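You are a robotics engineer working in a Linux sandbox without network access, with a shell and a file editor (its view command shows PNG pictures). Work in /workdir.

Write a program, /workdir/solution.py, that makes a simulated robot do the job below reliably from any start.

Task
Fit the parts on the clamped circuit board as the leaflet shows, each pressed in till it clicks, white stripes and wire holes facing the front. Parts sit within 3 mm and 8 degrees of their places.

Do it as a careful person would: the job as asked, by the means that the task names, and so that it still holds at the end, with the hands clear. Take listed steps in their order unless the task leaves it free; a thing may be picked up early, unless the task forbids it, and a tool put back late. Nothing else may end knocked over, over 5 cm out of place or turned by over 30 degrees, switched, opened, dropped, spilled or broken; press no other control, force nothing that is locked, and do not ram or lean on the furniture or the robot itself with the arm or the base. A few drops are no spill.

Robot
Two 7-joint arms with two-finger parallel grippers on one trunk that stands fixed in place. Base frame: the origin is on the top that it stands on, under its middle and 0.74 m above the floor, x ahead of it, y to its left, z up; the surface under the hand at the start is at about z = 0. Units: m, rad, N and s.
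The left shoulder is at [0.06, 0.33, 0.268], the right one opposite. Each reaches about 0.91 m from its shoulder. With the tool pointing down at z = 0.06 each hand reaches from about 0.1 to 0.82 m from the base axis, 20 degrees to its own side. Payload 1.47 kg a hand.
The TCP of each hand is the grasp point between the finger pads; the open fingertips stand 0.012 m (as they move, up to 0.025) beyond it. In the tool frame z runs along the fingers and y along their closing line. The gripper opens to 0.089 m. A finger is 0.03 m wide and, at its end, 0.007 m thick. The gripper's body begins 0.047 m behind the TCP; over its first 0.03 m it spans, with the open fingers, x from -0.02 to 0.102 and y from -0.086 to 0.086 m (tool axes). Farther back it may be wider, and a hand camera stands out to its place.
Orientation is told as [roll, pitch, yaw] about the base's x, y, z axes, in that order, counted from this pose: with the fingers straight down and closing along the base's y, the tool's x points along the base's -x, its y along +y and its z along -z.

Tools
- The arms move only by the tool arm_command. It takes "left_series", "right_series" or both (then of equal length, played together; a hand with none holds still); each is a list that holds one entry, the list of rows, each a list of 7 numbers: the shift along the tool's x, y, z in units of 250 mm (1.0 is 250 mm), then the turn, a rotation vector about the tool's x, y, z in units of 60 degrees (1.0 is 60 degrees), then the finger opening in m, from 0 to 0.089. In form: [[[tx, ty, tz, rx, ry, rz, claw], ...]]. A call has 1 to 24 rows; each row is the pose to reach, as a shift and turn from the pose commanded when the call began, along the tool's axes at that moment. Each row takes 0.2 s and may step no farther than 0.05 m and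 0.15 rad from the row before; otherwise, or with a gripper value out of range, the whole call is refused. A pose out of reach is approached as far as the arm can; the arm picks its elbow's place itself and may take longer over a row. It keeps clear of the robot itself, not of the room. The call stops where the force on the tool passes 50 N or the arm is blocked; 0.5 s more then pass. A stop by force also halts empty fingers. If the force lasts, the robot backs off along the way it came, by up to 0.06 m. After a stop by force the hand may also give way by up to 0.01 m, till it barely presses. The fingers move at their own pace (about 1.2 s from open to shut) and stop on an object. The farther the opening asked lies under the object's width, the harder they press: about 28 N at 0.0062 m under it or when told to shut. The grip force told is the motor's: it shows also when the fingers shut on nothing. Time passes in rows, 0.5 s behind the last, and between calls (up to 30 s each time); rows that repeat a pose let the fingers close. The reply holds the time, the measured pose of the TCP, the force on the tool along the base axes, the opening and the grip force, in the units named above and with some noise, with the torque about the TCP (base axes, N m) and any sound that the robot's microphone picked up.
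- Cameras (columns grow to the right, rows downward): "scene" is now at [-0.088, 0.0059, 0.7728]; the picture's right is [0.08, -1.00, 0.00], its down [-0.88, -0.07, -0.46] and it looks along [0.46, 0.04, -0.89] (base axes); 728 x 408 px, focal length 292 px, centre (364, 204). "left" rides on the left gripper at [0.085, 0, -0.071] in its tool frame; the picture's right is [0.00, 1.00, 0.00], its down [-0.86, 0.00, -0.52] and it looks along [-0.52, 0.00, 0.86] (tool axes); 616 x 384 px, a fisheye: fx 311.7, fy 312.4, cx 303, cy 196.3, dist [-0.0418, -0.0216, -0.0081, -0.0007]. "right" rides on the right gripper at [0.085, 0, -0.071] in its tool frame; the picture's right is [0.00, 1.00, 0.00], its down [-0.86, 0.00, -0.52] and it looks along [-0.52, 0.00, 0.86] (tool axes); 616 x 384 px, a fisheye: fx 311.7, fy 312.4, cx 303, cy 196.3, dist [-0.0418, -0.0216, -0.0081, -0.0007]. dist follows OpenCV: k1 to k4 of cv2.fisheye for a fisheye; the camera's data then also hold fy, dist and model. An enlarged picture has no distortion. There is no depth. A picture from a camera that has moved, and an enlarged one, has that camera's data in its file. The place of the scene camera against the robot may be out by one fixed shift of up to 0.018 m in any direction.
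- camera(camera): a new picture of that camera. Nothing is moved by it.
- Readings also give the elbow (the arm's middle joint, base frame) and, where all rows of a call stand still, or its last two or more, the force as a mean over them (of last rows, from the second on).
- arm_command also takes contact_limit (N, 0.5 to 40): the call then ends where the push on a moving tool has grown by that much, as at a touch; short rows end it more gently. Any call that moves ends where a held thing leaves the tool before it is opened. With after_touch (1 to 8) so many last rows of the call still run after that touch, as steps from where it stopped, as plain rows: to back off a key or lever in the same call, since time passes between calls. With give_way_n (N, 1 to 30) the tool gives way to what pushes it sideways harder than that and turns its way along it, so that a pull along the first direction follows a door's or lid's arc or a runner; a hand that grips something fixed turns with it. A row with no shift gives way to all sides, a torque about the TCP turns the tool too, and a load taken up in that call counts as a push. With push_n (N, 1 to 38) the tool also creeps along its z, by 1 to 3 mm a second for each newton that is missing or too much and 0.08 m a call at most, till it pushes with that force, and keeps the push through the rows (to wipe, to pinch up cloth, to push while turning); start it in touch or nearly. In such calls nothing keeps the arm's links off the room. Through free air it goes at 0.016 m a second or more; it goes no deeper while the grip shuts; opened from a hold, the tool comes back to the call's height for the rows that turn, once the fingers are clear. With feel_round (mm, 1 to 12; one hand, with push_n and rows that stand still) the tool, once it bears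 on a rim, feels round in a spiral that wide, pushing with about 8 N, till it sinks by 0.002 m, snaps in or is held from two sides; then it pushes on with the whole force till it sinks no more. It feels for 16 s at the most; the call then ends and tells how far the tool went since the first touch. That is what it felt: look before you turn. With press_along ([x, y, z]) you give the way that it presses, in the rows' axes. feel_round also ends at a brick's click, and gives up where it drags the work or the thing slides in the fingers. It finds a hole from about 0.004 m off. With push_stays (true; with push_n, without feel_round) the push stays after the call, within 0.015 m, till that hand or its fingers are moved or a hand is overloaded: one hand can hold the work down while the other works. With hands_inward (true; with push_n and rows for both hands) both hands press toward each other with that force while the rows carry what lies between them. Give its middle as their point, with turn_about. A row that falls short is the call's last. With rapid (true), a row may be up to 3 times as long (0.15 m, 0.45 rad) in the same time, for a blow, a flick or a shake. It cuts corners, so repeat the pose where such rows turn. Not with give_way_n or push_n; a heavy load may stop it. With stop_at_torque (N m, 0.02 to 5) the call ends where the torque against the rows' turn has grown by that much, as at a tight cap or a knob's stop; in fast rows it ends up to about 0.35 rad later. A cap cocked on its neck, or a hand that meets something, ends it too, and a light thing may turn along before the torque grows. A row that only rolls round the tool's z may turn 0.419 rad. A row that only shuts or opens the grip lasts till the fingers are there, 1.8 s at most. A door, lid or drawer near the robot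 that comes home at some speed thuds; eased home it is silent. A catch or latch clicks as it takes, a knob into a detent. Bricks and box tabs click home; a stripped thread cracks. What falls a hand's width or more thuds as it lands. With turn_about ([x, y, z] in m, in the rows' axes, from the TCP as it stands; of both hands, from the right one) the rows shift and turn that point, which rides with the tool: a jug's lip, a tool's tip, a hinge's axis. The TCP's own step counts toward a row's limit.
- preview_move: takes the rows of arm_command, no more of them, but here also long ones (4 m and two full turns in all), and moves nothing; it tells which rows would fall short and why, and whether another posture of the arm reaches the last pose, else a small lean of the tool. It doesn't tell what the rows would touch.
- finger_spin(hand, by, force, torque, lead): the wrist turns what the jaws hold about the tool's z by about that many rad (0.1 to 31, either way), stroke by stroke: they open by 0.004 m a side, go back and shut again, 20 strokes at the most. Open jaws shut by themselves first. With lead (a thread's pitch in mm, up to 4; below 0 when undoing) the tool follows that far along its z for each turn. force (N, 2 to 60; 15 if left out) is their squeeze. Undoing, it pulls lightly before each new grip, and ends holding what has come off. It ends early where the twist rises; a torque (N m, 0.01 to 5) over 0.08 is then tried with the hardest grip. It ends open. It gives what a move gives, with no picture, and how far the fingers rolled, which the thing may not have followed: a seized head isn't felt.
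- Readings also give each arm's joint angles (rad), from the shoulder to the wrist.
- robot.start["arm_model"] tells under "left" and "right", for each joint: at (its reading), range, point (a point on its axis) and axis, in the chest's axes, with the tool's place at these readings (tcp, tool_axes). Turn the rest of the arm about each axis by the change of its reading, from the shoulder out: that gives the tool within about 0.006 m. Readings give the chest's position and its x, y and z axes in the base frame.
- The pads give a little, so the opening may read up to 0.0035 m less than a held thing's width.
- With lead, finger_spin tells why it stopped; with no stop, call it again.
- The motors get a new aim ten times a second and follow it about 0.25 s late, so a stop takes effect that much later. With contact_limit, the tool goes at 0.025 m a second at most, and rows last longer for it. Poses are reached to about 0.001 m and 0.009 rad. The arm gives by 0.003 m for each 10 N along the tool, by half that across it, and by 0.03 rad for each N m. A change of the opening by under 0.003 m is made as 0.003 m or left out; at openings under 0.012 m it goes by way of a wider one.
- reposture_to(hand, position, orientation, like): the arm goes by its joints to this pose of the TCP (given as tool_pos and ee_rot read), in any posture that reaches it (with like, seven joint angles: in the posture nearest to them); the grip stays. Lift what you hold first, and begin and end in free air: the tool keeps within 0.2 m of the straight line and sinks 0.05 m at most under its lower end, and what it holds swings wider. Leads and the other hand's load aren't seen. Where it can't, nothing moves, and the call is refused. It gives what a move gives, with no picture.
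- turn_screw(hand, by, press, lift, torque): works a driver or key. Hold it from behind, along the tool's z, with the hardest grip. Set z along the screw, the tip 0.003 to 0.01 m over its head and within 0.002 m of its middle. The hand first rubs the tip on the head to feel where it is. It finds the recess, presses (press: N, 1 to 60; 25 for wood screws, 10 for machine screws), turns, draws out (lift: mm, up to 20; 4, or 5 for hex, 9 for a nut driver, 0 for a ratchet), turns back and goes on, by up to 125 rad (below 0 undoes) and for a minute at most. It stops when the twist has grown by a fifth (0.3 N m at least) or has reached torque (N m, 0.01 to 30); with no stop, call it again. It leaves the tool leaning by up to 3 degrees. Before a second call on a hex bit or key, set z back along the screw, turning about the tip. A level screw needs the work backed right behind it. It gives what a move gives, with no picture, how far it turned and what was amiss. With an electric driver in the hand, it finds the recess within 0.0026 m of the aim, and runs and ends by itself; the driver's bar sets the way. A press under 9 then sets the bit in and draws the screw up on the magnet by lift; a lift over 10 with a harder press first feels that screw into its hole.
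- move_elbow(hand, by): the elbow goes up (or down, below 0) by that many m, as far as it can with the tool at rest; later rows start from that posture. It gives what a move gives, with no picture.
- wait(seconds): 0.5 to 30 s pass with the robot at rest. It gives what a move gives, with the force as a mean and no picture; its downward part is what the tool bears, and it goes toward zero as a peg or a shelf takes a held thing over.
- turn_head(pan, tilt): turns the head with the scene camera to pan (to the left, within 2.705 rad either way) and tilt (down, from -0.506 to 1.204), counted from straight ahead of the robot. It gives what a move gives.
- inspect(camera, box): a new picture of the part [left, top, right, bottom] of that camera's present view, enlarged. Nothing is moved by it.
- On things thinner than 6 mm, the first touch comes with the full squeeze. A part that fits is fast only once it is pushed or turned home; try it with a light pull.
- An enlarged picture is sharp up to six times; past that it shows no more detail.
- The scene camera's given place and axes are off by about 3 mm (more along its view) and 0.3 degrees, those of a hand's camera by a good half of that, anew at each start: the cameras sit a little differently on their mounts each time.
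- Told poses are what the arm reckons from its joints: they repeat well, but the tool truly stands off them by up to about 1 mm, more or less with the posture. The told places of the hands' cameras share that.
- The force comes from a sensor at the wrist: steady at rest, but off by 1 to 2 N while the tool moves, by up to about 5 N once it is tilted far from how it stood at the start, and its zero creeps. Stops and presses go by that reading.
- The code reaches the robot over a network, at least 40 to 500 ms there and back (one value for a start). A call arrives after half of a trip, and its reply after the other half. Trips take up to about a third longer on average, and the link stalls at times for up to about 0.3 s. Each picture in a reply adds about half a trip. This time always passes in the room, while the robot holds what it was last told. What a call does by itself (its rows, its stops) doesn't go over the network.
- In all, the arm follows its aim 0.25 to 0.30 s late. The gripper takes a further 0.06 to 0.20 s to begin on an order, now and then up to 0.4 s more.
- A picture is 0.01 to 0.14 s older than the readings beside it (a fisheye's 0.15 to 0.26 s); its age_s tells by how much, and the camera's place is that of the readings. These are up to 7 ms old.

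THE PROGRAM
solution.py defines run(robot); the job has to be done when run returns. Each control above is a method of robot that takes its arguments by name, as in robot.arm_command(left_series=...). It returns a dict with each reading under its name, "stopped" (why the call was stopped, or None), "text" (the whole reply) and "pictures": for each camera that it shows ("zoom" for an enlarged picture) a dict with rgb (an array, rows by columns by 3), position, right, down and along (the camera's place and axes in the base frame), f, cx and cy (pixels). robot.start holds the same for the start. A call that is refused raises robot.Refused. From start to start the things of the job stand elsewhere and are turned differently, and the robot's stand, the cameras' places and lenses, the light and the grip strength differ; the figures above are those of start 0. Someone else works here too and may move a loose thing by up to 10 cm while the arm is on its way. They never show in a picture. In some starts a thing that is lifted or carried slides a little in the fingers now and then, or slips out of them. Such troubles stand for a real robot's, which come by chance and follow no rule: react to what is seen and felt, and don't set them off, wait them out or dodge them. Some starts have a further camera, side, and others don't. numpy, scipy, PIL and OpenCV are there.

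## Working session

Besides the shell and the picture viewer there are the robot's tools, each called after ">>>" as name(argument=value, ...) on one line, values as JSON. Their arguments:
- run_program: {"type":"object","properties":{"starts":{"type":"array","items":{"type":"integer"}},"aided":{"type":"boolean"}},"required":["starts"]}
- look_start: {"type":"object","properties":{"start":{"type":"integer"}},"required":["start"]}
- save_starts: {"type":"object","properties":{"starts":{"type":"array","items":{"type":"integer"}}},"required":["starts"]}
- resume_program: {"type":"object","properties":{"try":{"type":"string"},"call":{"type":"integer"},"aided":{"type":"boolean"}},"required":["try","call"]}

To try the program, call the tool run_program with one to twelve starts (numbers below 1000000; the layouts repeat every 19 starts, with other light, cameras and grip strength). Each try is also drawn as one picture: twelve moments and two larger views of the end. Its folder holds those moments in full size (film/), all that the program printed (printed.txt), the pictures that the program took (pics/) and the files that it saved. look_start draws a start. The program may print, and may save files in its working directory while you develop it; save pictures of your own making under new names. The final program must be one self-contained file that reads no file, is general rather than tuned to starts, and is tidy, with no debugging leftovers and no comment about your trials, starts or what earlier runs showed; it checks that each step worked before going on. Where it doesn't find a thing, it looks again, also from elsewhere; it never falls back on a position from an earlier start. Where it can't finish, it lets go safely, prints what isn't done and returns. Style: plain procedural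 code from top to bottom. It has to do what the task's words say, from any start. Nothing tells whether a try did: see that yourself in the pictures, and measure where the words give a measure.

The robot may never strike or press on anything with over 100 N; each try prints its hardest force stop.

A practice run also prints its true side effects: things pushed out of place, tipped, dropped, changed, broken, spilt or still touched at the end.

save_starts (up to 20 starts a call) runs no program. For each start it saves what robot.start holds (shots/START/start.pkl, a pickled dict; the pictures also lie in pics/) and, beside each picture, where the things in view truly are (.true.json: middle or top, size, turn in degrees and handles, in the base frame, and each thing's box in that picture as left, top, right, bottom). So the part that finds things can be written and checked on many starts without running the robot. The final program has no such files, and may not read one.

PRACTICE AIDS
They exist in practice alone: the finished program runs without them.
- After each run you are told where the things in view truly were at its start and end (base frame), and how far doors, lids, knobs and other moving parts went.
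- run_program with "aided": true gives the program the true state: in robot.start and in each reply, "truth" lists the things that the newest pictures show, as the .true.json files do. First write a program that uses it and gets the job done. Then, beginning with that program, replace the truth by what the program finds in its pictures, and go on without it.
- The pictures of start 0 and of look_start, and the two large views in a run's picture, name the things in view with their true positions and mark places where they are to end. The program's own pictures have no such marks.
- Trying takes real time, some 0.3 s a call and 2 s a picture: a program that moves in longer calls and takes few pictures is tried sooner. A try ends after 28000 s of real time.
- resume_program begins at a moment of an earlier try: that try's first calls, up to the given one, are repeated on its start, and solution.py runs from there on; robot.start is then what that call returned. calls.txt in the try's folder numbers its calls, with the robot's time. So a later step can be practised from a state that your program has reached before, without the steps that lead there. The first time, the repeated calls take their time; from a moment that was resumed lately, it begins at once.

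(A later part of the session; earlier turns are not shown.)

View /workdir/pics/m.png

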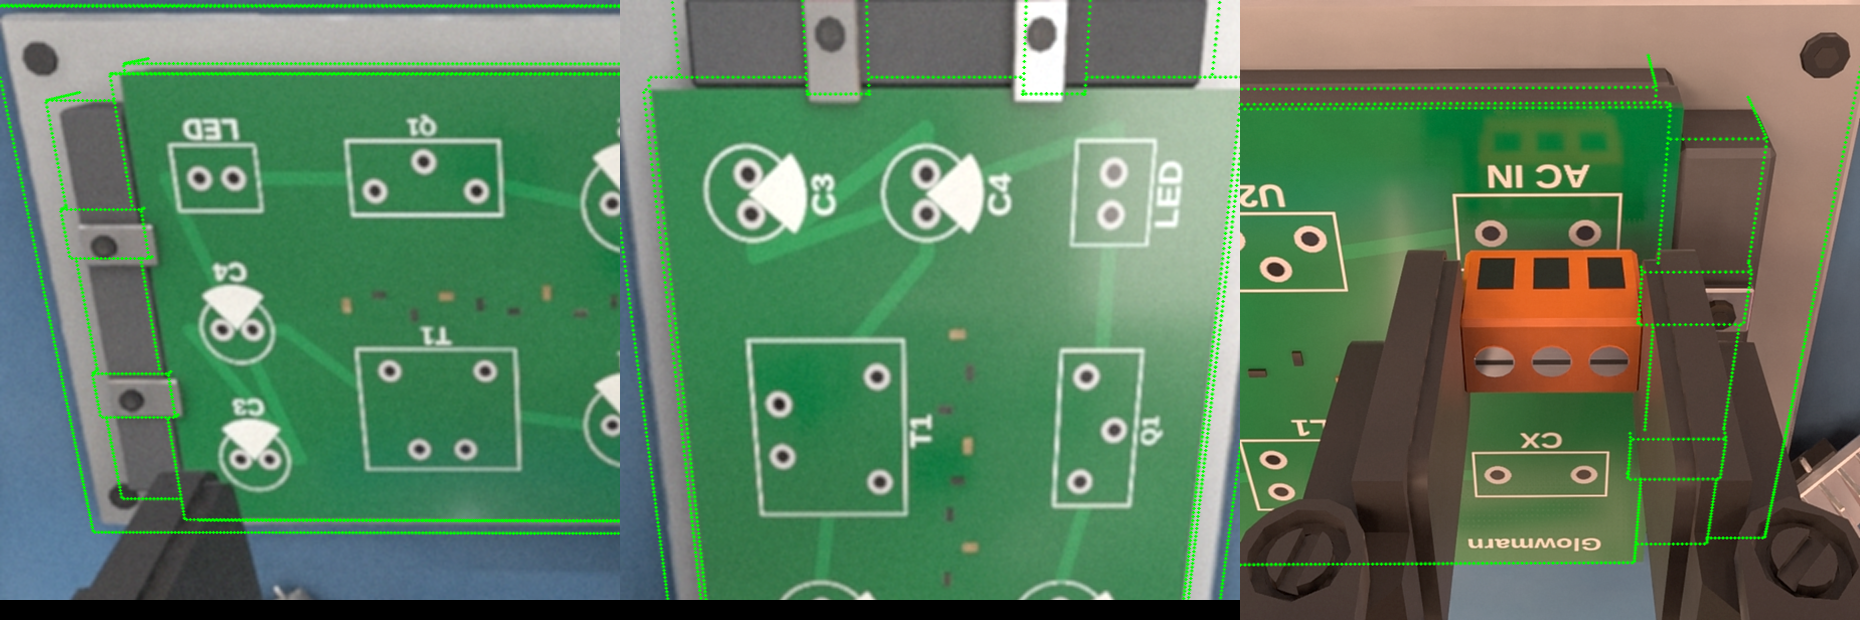

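```bash
cd /workdir; wc -l src/*.py dev/*.py; cat src/a_head.py src/b_models.py
```

```text
   76 src/a_head.py
  151 src/b_models.py
  281 src/c_vision.py
   56 src/c_xboard.py
  148 src/d_arms.py
  145 src/e_move.py
   60 dev/base.py
   22 dev/cal.py
   70 dev/collect.py
    6 dev/data.py
   34 dev/fing.py
   15 dev/fit1.py
   26 dev/fit2.py
   35 dev/kin0.py
   27 dev/lib.py
   11 dev/mont.py
   19 dev/mot0.py
    8 dev/ov.py
   43 dev/shape.py
    8 dev/showkind.py
    8 dev/truth.py
   11 dev/util.py
 1260 total
"""Fit eleven through-hole parts on the clamped board, in the leaflet's order.

A lying part is taken by its pin end with one hand and passed to the other hand,
which takes it by its top. Poses come from fitting shape models to pictures.
A pose is a pair (position, rotation matrix); lengths are in m unless marked mm.
"""
import itertools

import cv2
import numpy as np
from scipy.optimize import least_squares
from scipy.sparse import csr_matrix
from scipy.spatial import ConvexHull
from scipy.spatial.transform import Rotation

MM = 0.001
HANDS = ("left", "right")
OTHER = {"left": "right", "right": "left"}
SIDE = {"left": 1, "right": -1}
UP = np.array([0.0, 0.0, 1.0])
TOOL_DOWN = np.diag([-1.0, 1.0, -1.0])


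# ---------------------------------------------------------------- geometry

def turn(vector):
    return Rotation.from_rotvec(vector).as_matrix()


def turn_between(first, second):
    """Rotation vector, in the outer frame, that takes one rotation to the other."""
    return Rotation.from_matrix(second @ np.swapaxes(first, -1, -2)).as_rotvec()


def unit(vector):
    vector = np.asarray(vector, float)
    return vector / (np.linalg.norm(vector, axis=-1, keepdims=True) + 1e-12)


def axes_from(x, z):
    """Rotation with the given z axis and its x axis as near to x as can be."""
    z = unit(z)
    x = unit(x - z * np.dot(x, z))
    return np.stack([x, np.cross(z, x), z], 1)


def compose(outer, inner):
    return outer[0] + outer[1] @ inner[0], outer[1] @ inner[1]


def invert(pose):
    return -pose[1].T @ pose[0], pose[1].T


def place(pose, points):
    return np.asarray(points) @ pose[1].T + pose[0]


def shifted(pose, by):
    return pose[0] + by, pose[1]


def box(pose, low, high):
    """Obstacle (middle, axes, half sizes) that spans low..high (mm) in a pose's frame."""
    low, high = np.array(low) * MM, np.array(high) * MM
    return place(pose, (low + high) / 2), pose[1], (high - low) / 2


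def box_distance(points, boxes):
    """Signed distance of each point to the nearest of the boxes."""
    nearest = np.full(points.shape[:-1], 1.0)
    for middle, axes, half in boxes:
        over = np.abs((points - middle) @ axes) - half
        outside = np.sqrt((np.maximum(over, 0) ** 2).sum(-1))
        nearest = np.minimum(nearest, outside + np.minimum(over.max(-1), 0))
    return nearest


# ---------------------------------------------------------------- shapes of the parts
# A part's frame (mm): the origin is the middle of its underside, z is up and its front faces -y.

def block(paint, low, high, bevel=0.0):
    """A convex solid (paint, corner points): a box with bevelled edges."""
    middle, half = (np.array(high) + low) / 2, (np.array(high) - low) / 2
    return paint, np.array([middle + sign * (half - bevel + bevel * axis)
                            for sign in itertools.product((-1, 1), repeat=3) for axis in np.eye(3)])


def barrel(paint, profile, x=0.0, y=0.0, angles=np.arange(0, 360, 11.25)):
    """A convex solid of revolution about z, from its (radius, height) profile."""
    angles = np.radians(angles)
    return paint, np.array([(x + r * np.sin(a), y - r * np.cos(a), z) for r, z in profile for a in angles])


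def lettering(top, inked, blank):
    """Strips (from x, to x) of a part's top that are printed on, and strips that are not."""
    return [block(paint, (a, -2, top - 1), (b, 2, top + 0.15))
            for paint, strips in (("ink", inked), ("blank", blank)) for a, b in strips]


def terminal(paint, length, screws):
    solids = [block(paint, (-length / 2, -7, 0), (length / 2, 7, 17), 0.8)]
    for x in screws:
        solids += [barrel("any", ((2.8, 16), (2.8, 17.3)), x, angles=np.arange(0, 360, 30)),
                   block("hole", (x - 2.6, -7.3, 3), (x + 2.6, -6, 10))]
    return solids


def can(paint, radius, height):
    return [barrel(paint, ((radius - 0.8, 0), (radius, 0.8), (radius, height - 0.8), (radius - 0.8, height))),
            barrel("any", ((radius - 2, height - 1), (radius - 2, height + 0.3))),
            barrel("white", ((radius + 0.1, 1), (radius + 0.1, height - 0.7), (radius - 0.7, height + 0.1),
                             (radius - 2.2, height + 0.1)), angles=np.linspace(-33, 33, 7))]


def choke():
    ring = [barrel("coil", ((12, -6.3), (12.5, -5.8), (12.5, 5.8), (12, 6.3))),
            barrel("any", ((5.6, -6.5), (5.6, 6.5)), angles=np.arange(0, 360, 30))]
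    return ([block("black", (-14, -10, 0), (14, 10, 4), 0.7)]
            + [(paint, points[:, [0, 2, 1]] + (0, 0, 15.8)) for paint, points in ring])


def cooler():
    return ([block("metal", (-17, -3, 0), (17, 0, 30), 0.4), block("black", (-8.5, -8, 2), (8.5, -2, 20))]
            + [block("metal", (x - 0.7, -1, 0), (x + 0.7, 8, 30)) for x in np.linspace(-16.4, 16.4, 7)])


def transformer():
    return [block("black", (-19, -16, 0), (19, 16, 2.6), 0.8), block("black", (-19, -7, 2), (19, 7, 28), 1),
            block("yellow", (-13, -15, 6), (13, 15, 24), 1.5), block("white", (-15, -5, 27), (15, 5, 28.2)),
            *lettering(28.2, [(3.5, 6)], [(-6, -3.5)])]


def dimmer():
    return [block("white", (-11, -7.5, 0), (11, 7.5, 18), 0.55), *lettering(18, [(-1.3, 0.1), (6.7, 8)], [(-6, -4)])]


def film():
    return [block("yellow", (-13, -6, 0), (13, 6, 20), 0.6), *lettering(20, [(0.4, 1.6)], [(-2.7, -0.9)])]


SHAPES = {
    "mains terminal": (terminal("orange", 26, (-8, 0, 8)), ((-8, 0), (8, 0))),
    "output terminal": (terminal("grey", 18, (-4, 4)), ((-4, 0), (4, 0))),
    "dimming module": (dimmer(), ((-7, -3), (7, -3), (0, 3.5))),
    "film capacitor": (film(), ((-9, 0), (9, 0))),
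    "output capacitor": (can("blue", 8, 25), ((-3.75, 0), (3.75, 0))),
    "ring choke": (choke(), ((-9, -5), (9, -5), (-9, 5), (9, 5))),
    "transistor cooler": (cooler(), ((-12, 3), (12, 3), (0, -4))),
    "transformer": (transformer(), ((-12, -11), (12, -11), (-6, 11), (6, 11))),
    "bulk capacitor": (can("black", 11, 35), ((-5, 0), (5, 0))),
}
PLACES = [("mains terminal", -94, -34), ("output terminal", 94, -34), ("dimming module", -48, -30),
          ("film capacitor", -94, 28), ("output capacitor", 94, 40), ("output capacitor", 94, 4),
          ("ring choke", -48, 28), ("transistor cooler", 45, -34), ("transformer", 45, 26),
          ("bulk capacitor", -4, 30), ("bulk capacitor", -4, -28)]
HOLES = np.array([(x + dx, y + dy, 0) for kind, x, y in PLACES for dx, dy in SHAPES[kind][1]]) * MM
BOARD_TOP = 0.024
PIN_LENGTH = 6.0
PAINTS = ["orange", "yellow", "blue", "coil", "black", "grey", "white", "metal", "pin", "hole", "ink", "blank", "any"]
EDGE_WEIGHTS = {"pin": 1.8, "metal": 0.4, "coil": 0.5, "hole": 1.5, "ink": 0.0, "blank": 0.0}


def sample_solid(paint, points):
    """Samples along the edges and over the faces of a convex solid, and its bounding planes."""
    hull = ConvexHull(points * MM)
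    normals, edges, faces = hull.equations[:, :3], [], []
    random = np.random.default_rng(0)
    for face, (corners, neighbours) in enumerate(zip(hull.points[hull.simplices], hull.neighbors)):
        for k, other in enumerate(neighbours):
            if other > face and normals[face] @ normals[other] < 0.9999:
                a, b = np.delete(corners, k, 0)
                length = np.linalg.norm(b - a) / MM
                count = max(1, round(length))
                edges += [(*(a + (b - a) * (i + 0.5) / count), *unit(b - a), *normals[face], *normals[other],
                           length / count * EDGE_WEIGHTS.get(paint, 1)) for i in range(count)]
        area = np.linalg.norm(np.cross(corners[1] - corners[0], corners[2] - corners[0])) / 2 / MM ** 2
        patch = 0.4 if np.ptp(points, axis=0).max() < 8 else 4.0
        faces += [(*(share @ corners), *normals[face], patch, PAINTS.index(paint))
                  for share in random.dirichlet((1, 1, 1), int(area / patch + random.random()))]
    return np.array(edges), np.array(faces).reshape(-1, 8), np.unique(hull.equations.round(7), axis=0)


def build_model(solids, pins=()):
    spikes = [barrel("pin", ((0.7, 0), (0.7, 1.5 - PIN_LENGTH), (0.2, -PIN_LENGTH)), x, y, np.arange(0, 360, 36))
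              for x, y in pins]
    edges, faces, planes = zip(*(sample_solid(*solid) for solid in solids + spikes))
    corners = np.vstack([points for _, points in solids + spikes]) * MM
    return {"edges": np.vstack(edges), "faces": np.vstack(faces), "planes": np.vstack(planes[:len(solids)]),
            "firsts": np.cumsum([0] + [len(group) for group in planes[:len(solids) - 1]]),
            "corners": corners[ConvexHull(corners).vertices], "middle": (corners.min(0) + corners.max(0)) / 2,
            "top": corners[:, 2].max(), "round": len(solids[0][1]) > 24}


def is_hidden(model, points, eye):
    """Which of the points have one of the model's solids between them and the eye."""
    normals, offsets = model["planes"][:, :3], model["planes"][:, 3] + 0.08 * MM
    outside = points @ normals.T + offsets
    rate = eye @ normals.T + offsets - outside
    crossing = -outside / np.where(rate == 0, 1e-12, rate)
    enters = np.maximum.reduceat(np.where(rate < 0, crossing, 0), model["firsts"], 1)
    leaves = np.minimum.reduceat(np.where(rate >= 0, crossing, 1), model["firsts"], 1)
    return (np.maximum(enters, 0) < leaves).any(1)


def visible_edges(model, eye):
    """Points, directions and lengths (mm; creases count less) of the edge samples seen from an eye."""
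    edges = model["edges"]
    rays = unit(eye - edges[:, :3])
    first, second = (edges[:, 6:9] * rays).sum(1), (edges[:, 9:12] * rays).sum(1)
    bend = (edges[:, 6:9] * edges[:, 9:12]).sum(1)
    outline = first * second < 0
    crease = (first > 0) & (second > 0) & (bend < 0.75)
    weight = edges[:, 12] * np.linalg.norm(np.cross(edges[:, 3:6], rays), axis=1)
    weight *= outline + crease * np.where(bend < 0.3, 0.6, 0.25)
    edges, weight = edges[weight > 0.02], weight[weight > 0.02]
    seen = ~is_hidden(model, edges[:, :3], eye)
    return edges[seen, :3], edges[seen, 3:6], weight[seen]


def visible_faces(model, eye):
    """Points, paints and apparent areas (mm2) of the face samples seen from an eye."""
    faces = model["faces"]
    facing = (faces[:, 3:6] * unit(eye - faces[:, :3])).sum(1)
    faces, facing = faces[facing > 0.15], facing[facing > 0.15]
    seen = ~is_hidden(model, faces[:, :3], eye)
    return faces[seen, :3], faces[seen, 7].astype(int), (faces[:, 6] * facing)[seen]
```

```bash
cd /workdir; cat src/c_vision.py src/c_xboard.py
```

```text
# ---------------------------------------------------------------- fitting shapes to pictures

def project(view, points):
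    local = (np.asarray(points) - view["at"]) @ view["axes"]
    return view["centre"] + view["f"] * local[..., :2] / local[..., 2:]


def in_picture(view, pixels, margin=3):
    return ((pixels > margin) & (pixels < np.array(view["rgb"].shape[1::-1]) - margin)).all(-1)


def on_plane(view, pixels, height):
    """Where the rays through pixels meet a level plane."""
    slopes = (np.asarray(pixels, float) - view["centre"]) / view["f"]
    rays = np.concatenate([slopes, np.ones_like(slopes[..., :1])], -1) @ view["axes"].T
    return view["at"] + rays * (height - view["at"][2]) / np.minimum(rays[..., 2:], -1e-3)


def sample(image, pixels):
    """Interpolated values of an image at a two-dimensional array of pixel places."""
    return cv2.remap(image, pixels.astype(np.float32), None, cv2.INTER_LINEAR, borderMode=cv2.BORDER_REPLICATE)


def shades(view, blur):
    """The picture on a logarithmic scale, blurred by so many pixels."""
    key = "shades", round(blur, 1)
    if key not in view:
        view[key] = cv2.GaussianBlur(np.log(view["rgb"].astype(np.float32) + 20), (0, 0), key[1])
    return view[key]


def find_edges(view, pose, edges, reach):
    """For edge samples: their places, the planes they move across, the offsets (m) to the
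    picture's edges within a reach, and the strengths (0 to 1) of those."""
    points, along = place(pose, edges[0]), edges[1] @ pose[1].T
    across = unit(np.cross(along, points - view["at"]))
    pixels = project(view, points)
    normal = project(view, points + across * MM) - pixels
    per_mm = np.linalg.norm(normal, axis=1)
    normal /= per_mm[:, None]
    blur = max(0.8, round(reach / MM * np.median(per_mm) / 5))
    count = int(np.ceil(1.5 * reach / MM * np.median(per_mm) / blur)) + 2
    steps = np.arange(-count, count + 1) * blur
    line = pixels[:, None] + steps[:, None] * normal[:, None]
    aside = 1.5 * blur * normal[:, None, ::-1] * (1, -1)
    image = shades(view, blur)
    one, other = sample(image, line + aside), sample(image, line - aside)
    rise = np.linalg.norm((one + other)[:, 2:] - (one + other)[:, :-2], axis=2) / 2
    skew = np.linalg.norm(one - other, axis=2)[:, 1:-1] / 1.5
    clean = np.maximum(rise - 1.5 * skew, 0)
    strength = clean ** 2 / (clean ** 2 + (0.09 + 0.25 * rise) ** 2)
    before, peak, after = rise[:, :-2], rise[:, 1:-1], rise[:, 2:]
    offset = steps[2:-2] + blur * 0.5 * (after - before) / np.maximum(2 * peak - before - after, 1e-6)
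    offset = offset / per_mm[:, None] * MM
    merit = strength[:, 1:-1] * ((peak > before) & (peak >= after)) * np.exp(-(offset / reach) ** 2)
    best = np.arange(len(points)), merit.argmax(1)
    return points, across, np.where(merit[best] > 0, offset[best], 0), merit[best] * in_picture(view, pixels)


def refine(model, pose, views, reaches, hold=None):
    """Move a pose till the model's edges lie on those in the views.

    hold is a 6 x 6 stiffness (shift, then turn about the model's middle) that ties it to where it began.
    """
    start = pose
    for reach in reaches:
        sights = [visible_edges(model, place(invert(pose), view["at"])) for view in views]
        for _ in range(3):
            middle = place(pose, model["middle"])
            normal, pull = np.diag([0.02] * 3 + [2e-5] * 3), np.zeros(6)
            for view, edges in zip(views, sights):
                points, across, offset, strength = find_edges(view, pose, edges, reach * MM)
                rows = np.hstack([across, np.cross(points - middle, across)])
                weighted = rows.T * strength * edges[2]
                normal, pull = normal + weighted @ rows, pull + weighted @ offset
            if hold is not None:
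                back = np.concatenate([place(start, model["middle"]) - middle, turn_between(pose[1], start[1])])
                normal, pull = normal + hold, pull + hold @ back
            step = np.linalg.solve(normal, pull)
            pose = middle + step[:3] + turn(step[3:]) @ (pose[0] - middle), turn(step[3:]) @ pose[1]
    return pose


# ---------------------------------------------------------------- colours

def tones(rgb):
    """Blueness, greenness and brightness of each pixel, on a logarithmic scale."""
    red, green, blue = np.moveaxis(np.log(rgb.astype(np.float32) + 12), -1, 0)
    return np.stack([blue - red, green - (red + blue) / 2, (red + green + blue) / 3], -1)


def mat_tone(rgb, known=None):
    """The tone of the blue mat in a picture: the cluster nearest to a known tone, else the bluest one."""
    values = tones(cv2.resize(rgb, None, fx=0.125, fy=0.125, interpolation=cv2.INTER_AREA)).reshape(-1, 3)
    if known is None:
        values = values[values[:, 1] < 0.25]
        known = np.median(values[values[:, 0] > np.percentile(values[:, 0], 75)], 0)
    for _ in range(2):
        near = np.hypot(values[:, 0] - known[0], 1.5 * (values[:, 1] - known[1])) < 0.12
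        if near.mean() > 0.1:
            known = np.median(values[near], 0)
    return known


def ramp(values, zero, one):
    return np.clip((values - zero) / (one - zero), 0, 1)


def colours(view):
    """How much (0 to 1) each pixel looks like each colour, judged against the mat's tone."""
    blue, green, light = np.moveaxis(tones(view["rgb"]) - view["mat"].astype(np.float32), -1, 0)
    warm, lemon = ramp(blue, -0.75, -0.95), ramp(green + 0.21 + 0.22 * blue, -0.04, 0.04)
    plain = (1 - warm) * ramp(blue, -0.12, -0.3) * ramp(green, -0.16, -0.1) * ramp(green, 0.14, 0.06)
    return {"orange": warm * (1 - lemon), "yellow": warm * lemon, "plain": plain, "light": light,
            "blue": ramp(blue, 0.05, 0.25) * ramp(green, -0.03, -0.09),
            "green": (1 - warm) * ramp(green, 0.08, 0.2),
            "pink": ramp(green, -0.1, -0.15) * ramp(blue, -0.4, -0.5) * ramp(blue, -1.0, -0.88),
            "mat": ramp(np.abs(blue), 0.25, 0.12) * ramp(np.abs(green), 0.1, 0.05)}


def paint_evidence(view):
    """For each of the PAINTS, the evidence per mm2 that each pixel gives for it."""
    seen = colours(view)
    plain, light = seen["plain"], seen["light"]
    dark = ramp(light, -0.4, -0.8)
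    ink = ramp(cv2.dilate(light, np.ones((7, 7), np.uint8)) - light, 0.1, 0.4)
    match = {"orange": seen["orange"], "yellow": seen["yellow"], "blue": seen["blue"],
             "coil": np.maximum(seen["orange"] + 0.7 * seen["green"], 0.7 * dark),
             "black": np.maximum(0.9 * plain * ramp(light, 0.35, -0.1), 0.75 * dark),
             "grey": 0.9 * plain * ramp(light, 0.9, 0.5) * (1 - 0.3 * dark),
             "white": 0.95 * plain * (0.5 + 0.5 * ramp(light, -0.5, 0.5)),
             "metal": np.maximum(0.85 * plain * ramp(light, -0.5, 0.1), 0.3)}
    layers = {paint: 0.11 * (value - 0.65) for paint, value in match.items()}
    layers.update(pin=0.5 * (plain * ramp(light, -0.6, 0) - 0.4), hole=0.15 * (2 * plain * ramp(light, 0, -0.5) - 1),
                  ink=ink - 0.25, blank=-0.8 * ink, any=0 * ink)
    return np.array([layers[paint] for paint in PAINTS])


# ---------------------------------------------------------------- searching for a part's pose

PITCH, SPAN, WINDOW, SLANTS = 1.25, 22, 11, 8


def spread_axes(count, rolls):
    """Directions spread evenly over the sphere, and the rotations that look along them."""
    height, around = np.linspace(-1, 1, 2 * count + 1)[1::2], np.arange(count) * np.pi * (3 - 5 ** 0.5)
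    directions = np.stack([np.sqrt(1 - height ** 2) * np.cos(around), np.sqrt(1 - height ** 2) * np.sin(around), height], 1)
    return directions, np.array([turn(UP * roll) @ axes_from(UP, direction).T for direction in directions
                                 for roll in np.arange(rolls) * 2 * np.pi / rolls])


DIRECTIONS, ATTITUDES = spread_axes(200, 28)


def add_sights(model):
    """Store for each of the DIRECTIONS a fixed number of the samples that are seen from there."""
    sights = []
    for direction in DIRECTIONS:
        eye = model["middle"] + 0.19 * direction
        sight = []
        for samples, count in ((visible_edges(model, eye), 80), (visible_faces(model, eye), 40)):
            total = np.cumsum(samples[2])
            chosen = np.searchsorted(total, (np.arange(count) + 0.5) / count * total[-1])
            sight += [samples[0][chosen] - model["middle"], samples[1][chosen], total[-1] / count]
        sights.append(sight)
    model["sights"] = [np.array(column) for column in zip(*sights)]
    return model


def crop(view, point, pitch, half):
    """The view that a camera in the same place would have, aimed at a point, at so many mm a pixel."""
    axes = axes_from(view["axes"][:, 0], point - view["at"])
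    focal = np.linalg.norm(point - view["at"]) / MM / pitch
    x, y = np.meshgrid(np.arange(-half, half + 1), np.arange(-half, half + 1))
    pixels = project(view, view["at"] + np.stack([x, y, focal + 0 * x], -1) @ axes.T)
    source = cv2.GaussianBlur(view["rgb"], (0, 0), max(0.3, 0.4 * view["f"] / focal))
    return {"rgb": sample(source, pixels), "inside": in_picture(view, pixels), "at": view["at"], "axes": axes,
            "f": focal, "centre": np.array([half, half]), "mat": view["mat"]}


def evidence_table(view, point):
    """For each kind of sample and each place round a point, its evidence at all shifts of the search window."""
    half = SPAN + WINDOW
    fine, coarse = crop(view, point, PITCH / 3, 3 * half + 1), crop(view, point, PITCH, half)
    slope_y, slope_x = np.gradient(shades(fine, 0.8), axis=(0, 1))
    layers = []
    for angle in np.arange(SLANTS) * np.pi / SLANTS:
        rise = 2 * np.linalg.norm(np.cos(angle) * slope_y - np.sin(angle) * slope_x, axis=2)
        skew = 2 * np.linalg.norm(np.cos(angle) * slope_x + np.sin(angle) * slope_y, axis=2)
        clean = np.maximum(rise - 1.5 * skew, 0)
        strength = cv2.GaussianBlur((clean ** 2 / (clean ** 2 + (0.09 + 0.25 * rise) ** 2)).astype(np.float32), (0, 0), 0.7)
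        layers.append(cv2.GaussianBlur(cv2.dilate(strength, np.ones((3, 3), np.uint8)), (0, 0), 1.2)[1::3, 1::3])
    layers = np.array(layers)
    paints = [cv2.blur(layer, (3, 3))[1::3, 1::3] for layer in paint_evidence(fine)]
    layers = np.concatenate([layers - 0.7 * layers.mean(0) - 0.12, paints]) * coarse["inside"]
    windows = np.lib.stride_tricks.sliding_window_view(layers.astype(np.float32), (2 * WINDOW + 1,) * 2, (1, 2))
    return coarse, windows.reshape(-1, (2 * WINDOW + 1) ** 2)


def shift_scores(model, attitudes, point, view, table):
    """The evidence for each attitude of a model at each shift of the search window."""
    nearest = ((unit(view["at"] - point) @ attitudes) @ DIRECTIONS.T).argmax(1)
    spots, along, length, patches, paints, area = (column[nearest] for column in model["sights"])
    pixels = project(view, point + np.concatenate([spots, patches], 1) @ attitudes.transpose(0, 2, 1))
    along = along @ attitudes.transpose(0, 2, 1) @ view["axes"]
    slants = np.round(np.arctan2(along[..., 1], along[..., 0]) / np.pi * SLANTS).astype(int) % SLANTS
    x, y = np.moveaxis(np.clip(np.round(pixels - WINDOW).astype(int), 0, 2 * SPAN), -1, 0)
    rows = (np.hstack([slants, SLANTS + paints]) * (2 * SPAN + 1) + y) * (2 * SPAN + 1) + x
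    weights = np.hstack([length[:, None] + 0 * slants, area[:, None] + 0 * paints]).astype(np.float32)
    firsts = np.arange(len(rows) + 1) * rows.shape[1]
    return csr_matrix((weights.ravel(), rows.ravel(), firsts), (len(rows), len(table))) @ table


def rough_poses(model, point, tables, count):
    """The likeliest distinct poses of a model that rests on the table or on something low, near a point."""
    maps = [np.vstack([shift_scores(model, some, point, *table) for some in np.split(ATTITUDES, 8)]) for table in tables]
    likely = np.argsort(-sum(scores.max(1) for scores in maps))[:500]
    attitudes, steps = ATTITUDES[likely], np.arange(-WINDOW, WINDOW + 1) * PITCH
    spots = point * (1, 1, 0) + np.array(list(itertools.product(steps, steps, np.arange(5, 33, 1.5)))) * MM
    shifts = [np.round(project(view, spots) - SPAN).astype(int) for view, _ in tables]
    seen = np.all([((shift >= 0) & (shift <= 2 * WINDOW)).all(1) for shift in shifts], 0)
    scores = sum(scores[likely][:, shift[seen] @ (1, 2 * WINDOW + 1)] for scores, shift in zip(maps, shifts))
    spots = spots[seen]
    lowest = ((model["corners"] - model["middle"]) @ attitudes[:, 2].T).min(0)
    gap = np.add(lowest[:, None] / MM, spots[:, 2] / MM, dtype=np.float32)
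    scores -= 0.4 * np.maximum(gap, 0) + np.float32(1e3) * ((gap < -4) | (gap > 26))
    where, best = scores.argmax(1), scores.max(1)
    poses = []
    for _ in range(count):
        k = best.argmax()
        poses.append((spots[where[k]] - attitudes[k] @ model["middle"], attitudes[k]))
        best[(attitudes * attitudes[k]).sum((1, 2)) > 1 + 2 * np.cos(0.45)] -= 1e3
    return poses


def evidence(model, pose, views):
    """How well a pose explains the views: the sum of the evidence, and the share of its edges that show."""
    total, shown, length = 0.0, 0.0, 1e-9
    for view in views:
        eye = place(invert(pose), view["at"])
        edges = visible_edges(model, eye)
        points, _, _, strength = find_edges(view, pose, edges, 0.45 * MM)
        weight = edges[2] * in_picture(view, project(view, points))
        shown, length = shown + strength @ weight, length + weight.sum()
        points, paints, areas = visible_faces(model, eye)
        if "paints" not in view:
            view["paints"] = crop(view, place(pose, model["middle"]), 0.4, 130)
            view["paints"]["layers"] = paint_evidence(view["paints"]) * view["paints"]["inside"]
        x, y = np.clip(np.round(project(view["paints"], place(pose, points))).astype(int), 0, 260).T
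        total += (strength - 0.25) @ weight + view["paints"]["layers"][paints, y, x] @ areas
    return total, shown / length


def look_alikes(model, pose):
    """The poses in which a part has nearly the same outline."""
    middle = UP * model["top"] / 2
    if model["round"]:
        turns = [turn([flip, 0, 0]) @ turn(UP * roll) for flip in (0, np.pi) for roll in np.arange(10) * np.pi / 5]
    else:
        turns = [turn([0, tip, 0]) @ turn(UP * roll) for tip in np.arange(4) * np.pi / 2 for roll in (0, np.pi)]
    return [compose(pose, (middle - rotation @ middle, rotation)) for rotation in turns]


def best_fit(model, poses, views, reaches=(2, 1.2, 0.6), hold=None):
    """Refine each pose; returns (evidence, share of edges shown, pose) of the best."""
    poses = [refine(model, pose, views, reaches, hold) for pose in poses]
    return max(((*evidence(model, pose, views), pose) for pose in poses), key=lambda fit: fit[0])


def locate(kinds, views, point):
    """The likeliest of some kinds of part near a point, as a dict with its pose and the evidence for it."""
    tables = [evidence_table(view, point) for view in views]
    fits = {kind: best_fit(MODELS[kind], rough_poses(MODELS[kind], point, tables, 10), views) for kind in kinds}
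    kind = max(fits, key=lambda name: fits[name][0])
    score, shown, pose = best_fit(MODELS[kind], look_alikes(MODELS[kind], fits[kind][2]), views, (1.2, 0.6, 0.4))
    return {"kind": kind, "pose": pose, "score": score / len(views), "shown": shown, "fits": fits}


MODELS = {kind: add_sights(build_model(*shape)) for kind, shape in SHAPES.items()}


# ---------------------------------------------------------------- finding the board

def flatten(view, pose, half, pitch):
    """The picture as it lies in a pose's x-y plane, within half sizes (mm), at so many mm a pixel."""
    x, y = np.meshgrid(np.arange(-half[0], half[0] + pitch / 2, pitch), np.arange(-half[1], half[1] + pitch / 2, pitch))
    pixels = project(view, place(pose, np.stack([x, y, 0 * x], -1) * MM))
    return sample(view["rgb"], pixels), in_picture(view, pixels)


def peak_near(scores, middle, reach):
    """Place (column, row; interpolated) and height of the highest score within a reach of a pixel."""
    low = np.round(middle).astype(int) - reach
    patch = scores[low[1]:low[1] + 2 * reach + 1, low[0]:low[0] + 2 * reach + 1]
    row, column = np.add(np.unravel_index(patch[1:-1, 1:-1].argmax(), (2 * reach - 1,) * 2), 1)
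    before, after = patch[[row, row - 1], [column - 1, column]], patch[[row, row + 1], [column + 1, column]]
    fine = 0.5 * (after - before) / np.maximum(2 * patch[row, column] - before - after, 1e-6)
    return low + (column, row) + np.clip(fine, -1, 1), patch[row, column]


def find_rings(view, board, holes, reach, yaws=(0.0,)):
    """The holes whose solder rings show, and their pixels; the board may be off by a reach (mm)."""
    pitch = 0.25 if reach < 10 else 0.5
    half = np.array([125, 65]) + reach
    flat, inside = flatten(view, board, half, pitch)
    grid = np.arange(-3.5, 3.6, pitch)
    radius = np.hypot(grid, grid[:, None])
    ring = (np.clip(2 * (radius - 1.2), 0, 1) * np.clip(2 * (3.05 - radius), 0, 1)).astype(np.float32)
    scores = cv2.matchTemplate(flat[..., 0].astype(np.float32), ring, cv2.TM_CCOEFF_NORMED)
    scores = np.pad(scores, len(grid) // 2) * cv2.erode(inside.astype(np.uint8), np.ones(ring.shape, np.uint8))
    broad, span = np.maximum(cv2.dilate(scores, np.ones((3, 3), np.uint8)), 0) ** 2, int(reach / pitch)
    best = -1, None
    for yaw in yaws:
        spots = np.round(((holes @ turn(UP * yaw).T)[:, :2] / MM + half) / pitch).astype(int)
        total = sum(broad[y - span:y + span + 1, x - span:x + span + 1] for x, y in spots)
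        if total.max() > best[0]:
            best = total.max(), spots - span + np.unravel_index(total.argmax(), total.shape)[::-1]
    peaks = [peak_near(scores, spot, int(1.5 / pitch) + 1) for spot in best[1]]
    good = np.array([height > 0.65 for _, height in peaks])
    found = np.array([(*(spot * pitch - half), 0) for spot, _ in peaks]) * MM
    return holes[good], project(view, place(board, found[good]))


def fit_board(view, board, holes, pixels, hold):
    """The level board pose that puts holes at their pixels; hold ties its x, y, z and yaw to the given pose."""
    def posed(change):
        return board[0] + change[:3] * MM, turn(UP * change[3] / 100) @ board[1]

    def misses(change):
        points = place(posed(change), holes)
        scale = np.linalg.norm(points - view["at"], axis=1, keepdims=True) / view["f"] / MM
        return np.concatenate([((project(view, points) - pixels) * scale).ravel(), change * hold])

    fit = least_squares(misses, np.zeros(4), loss="soft_l1", f_scale=0.15)
    return posed(fit.x), int((np.hypot(*fit.fun[:-4].reshape(-1, 2).T) < 0.5).sum())
```

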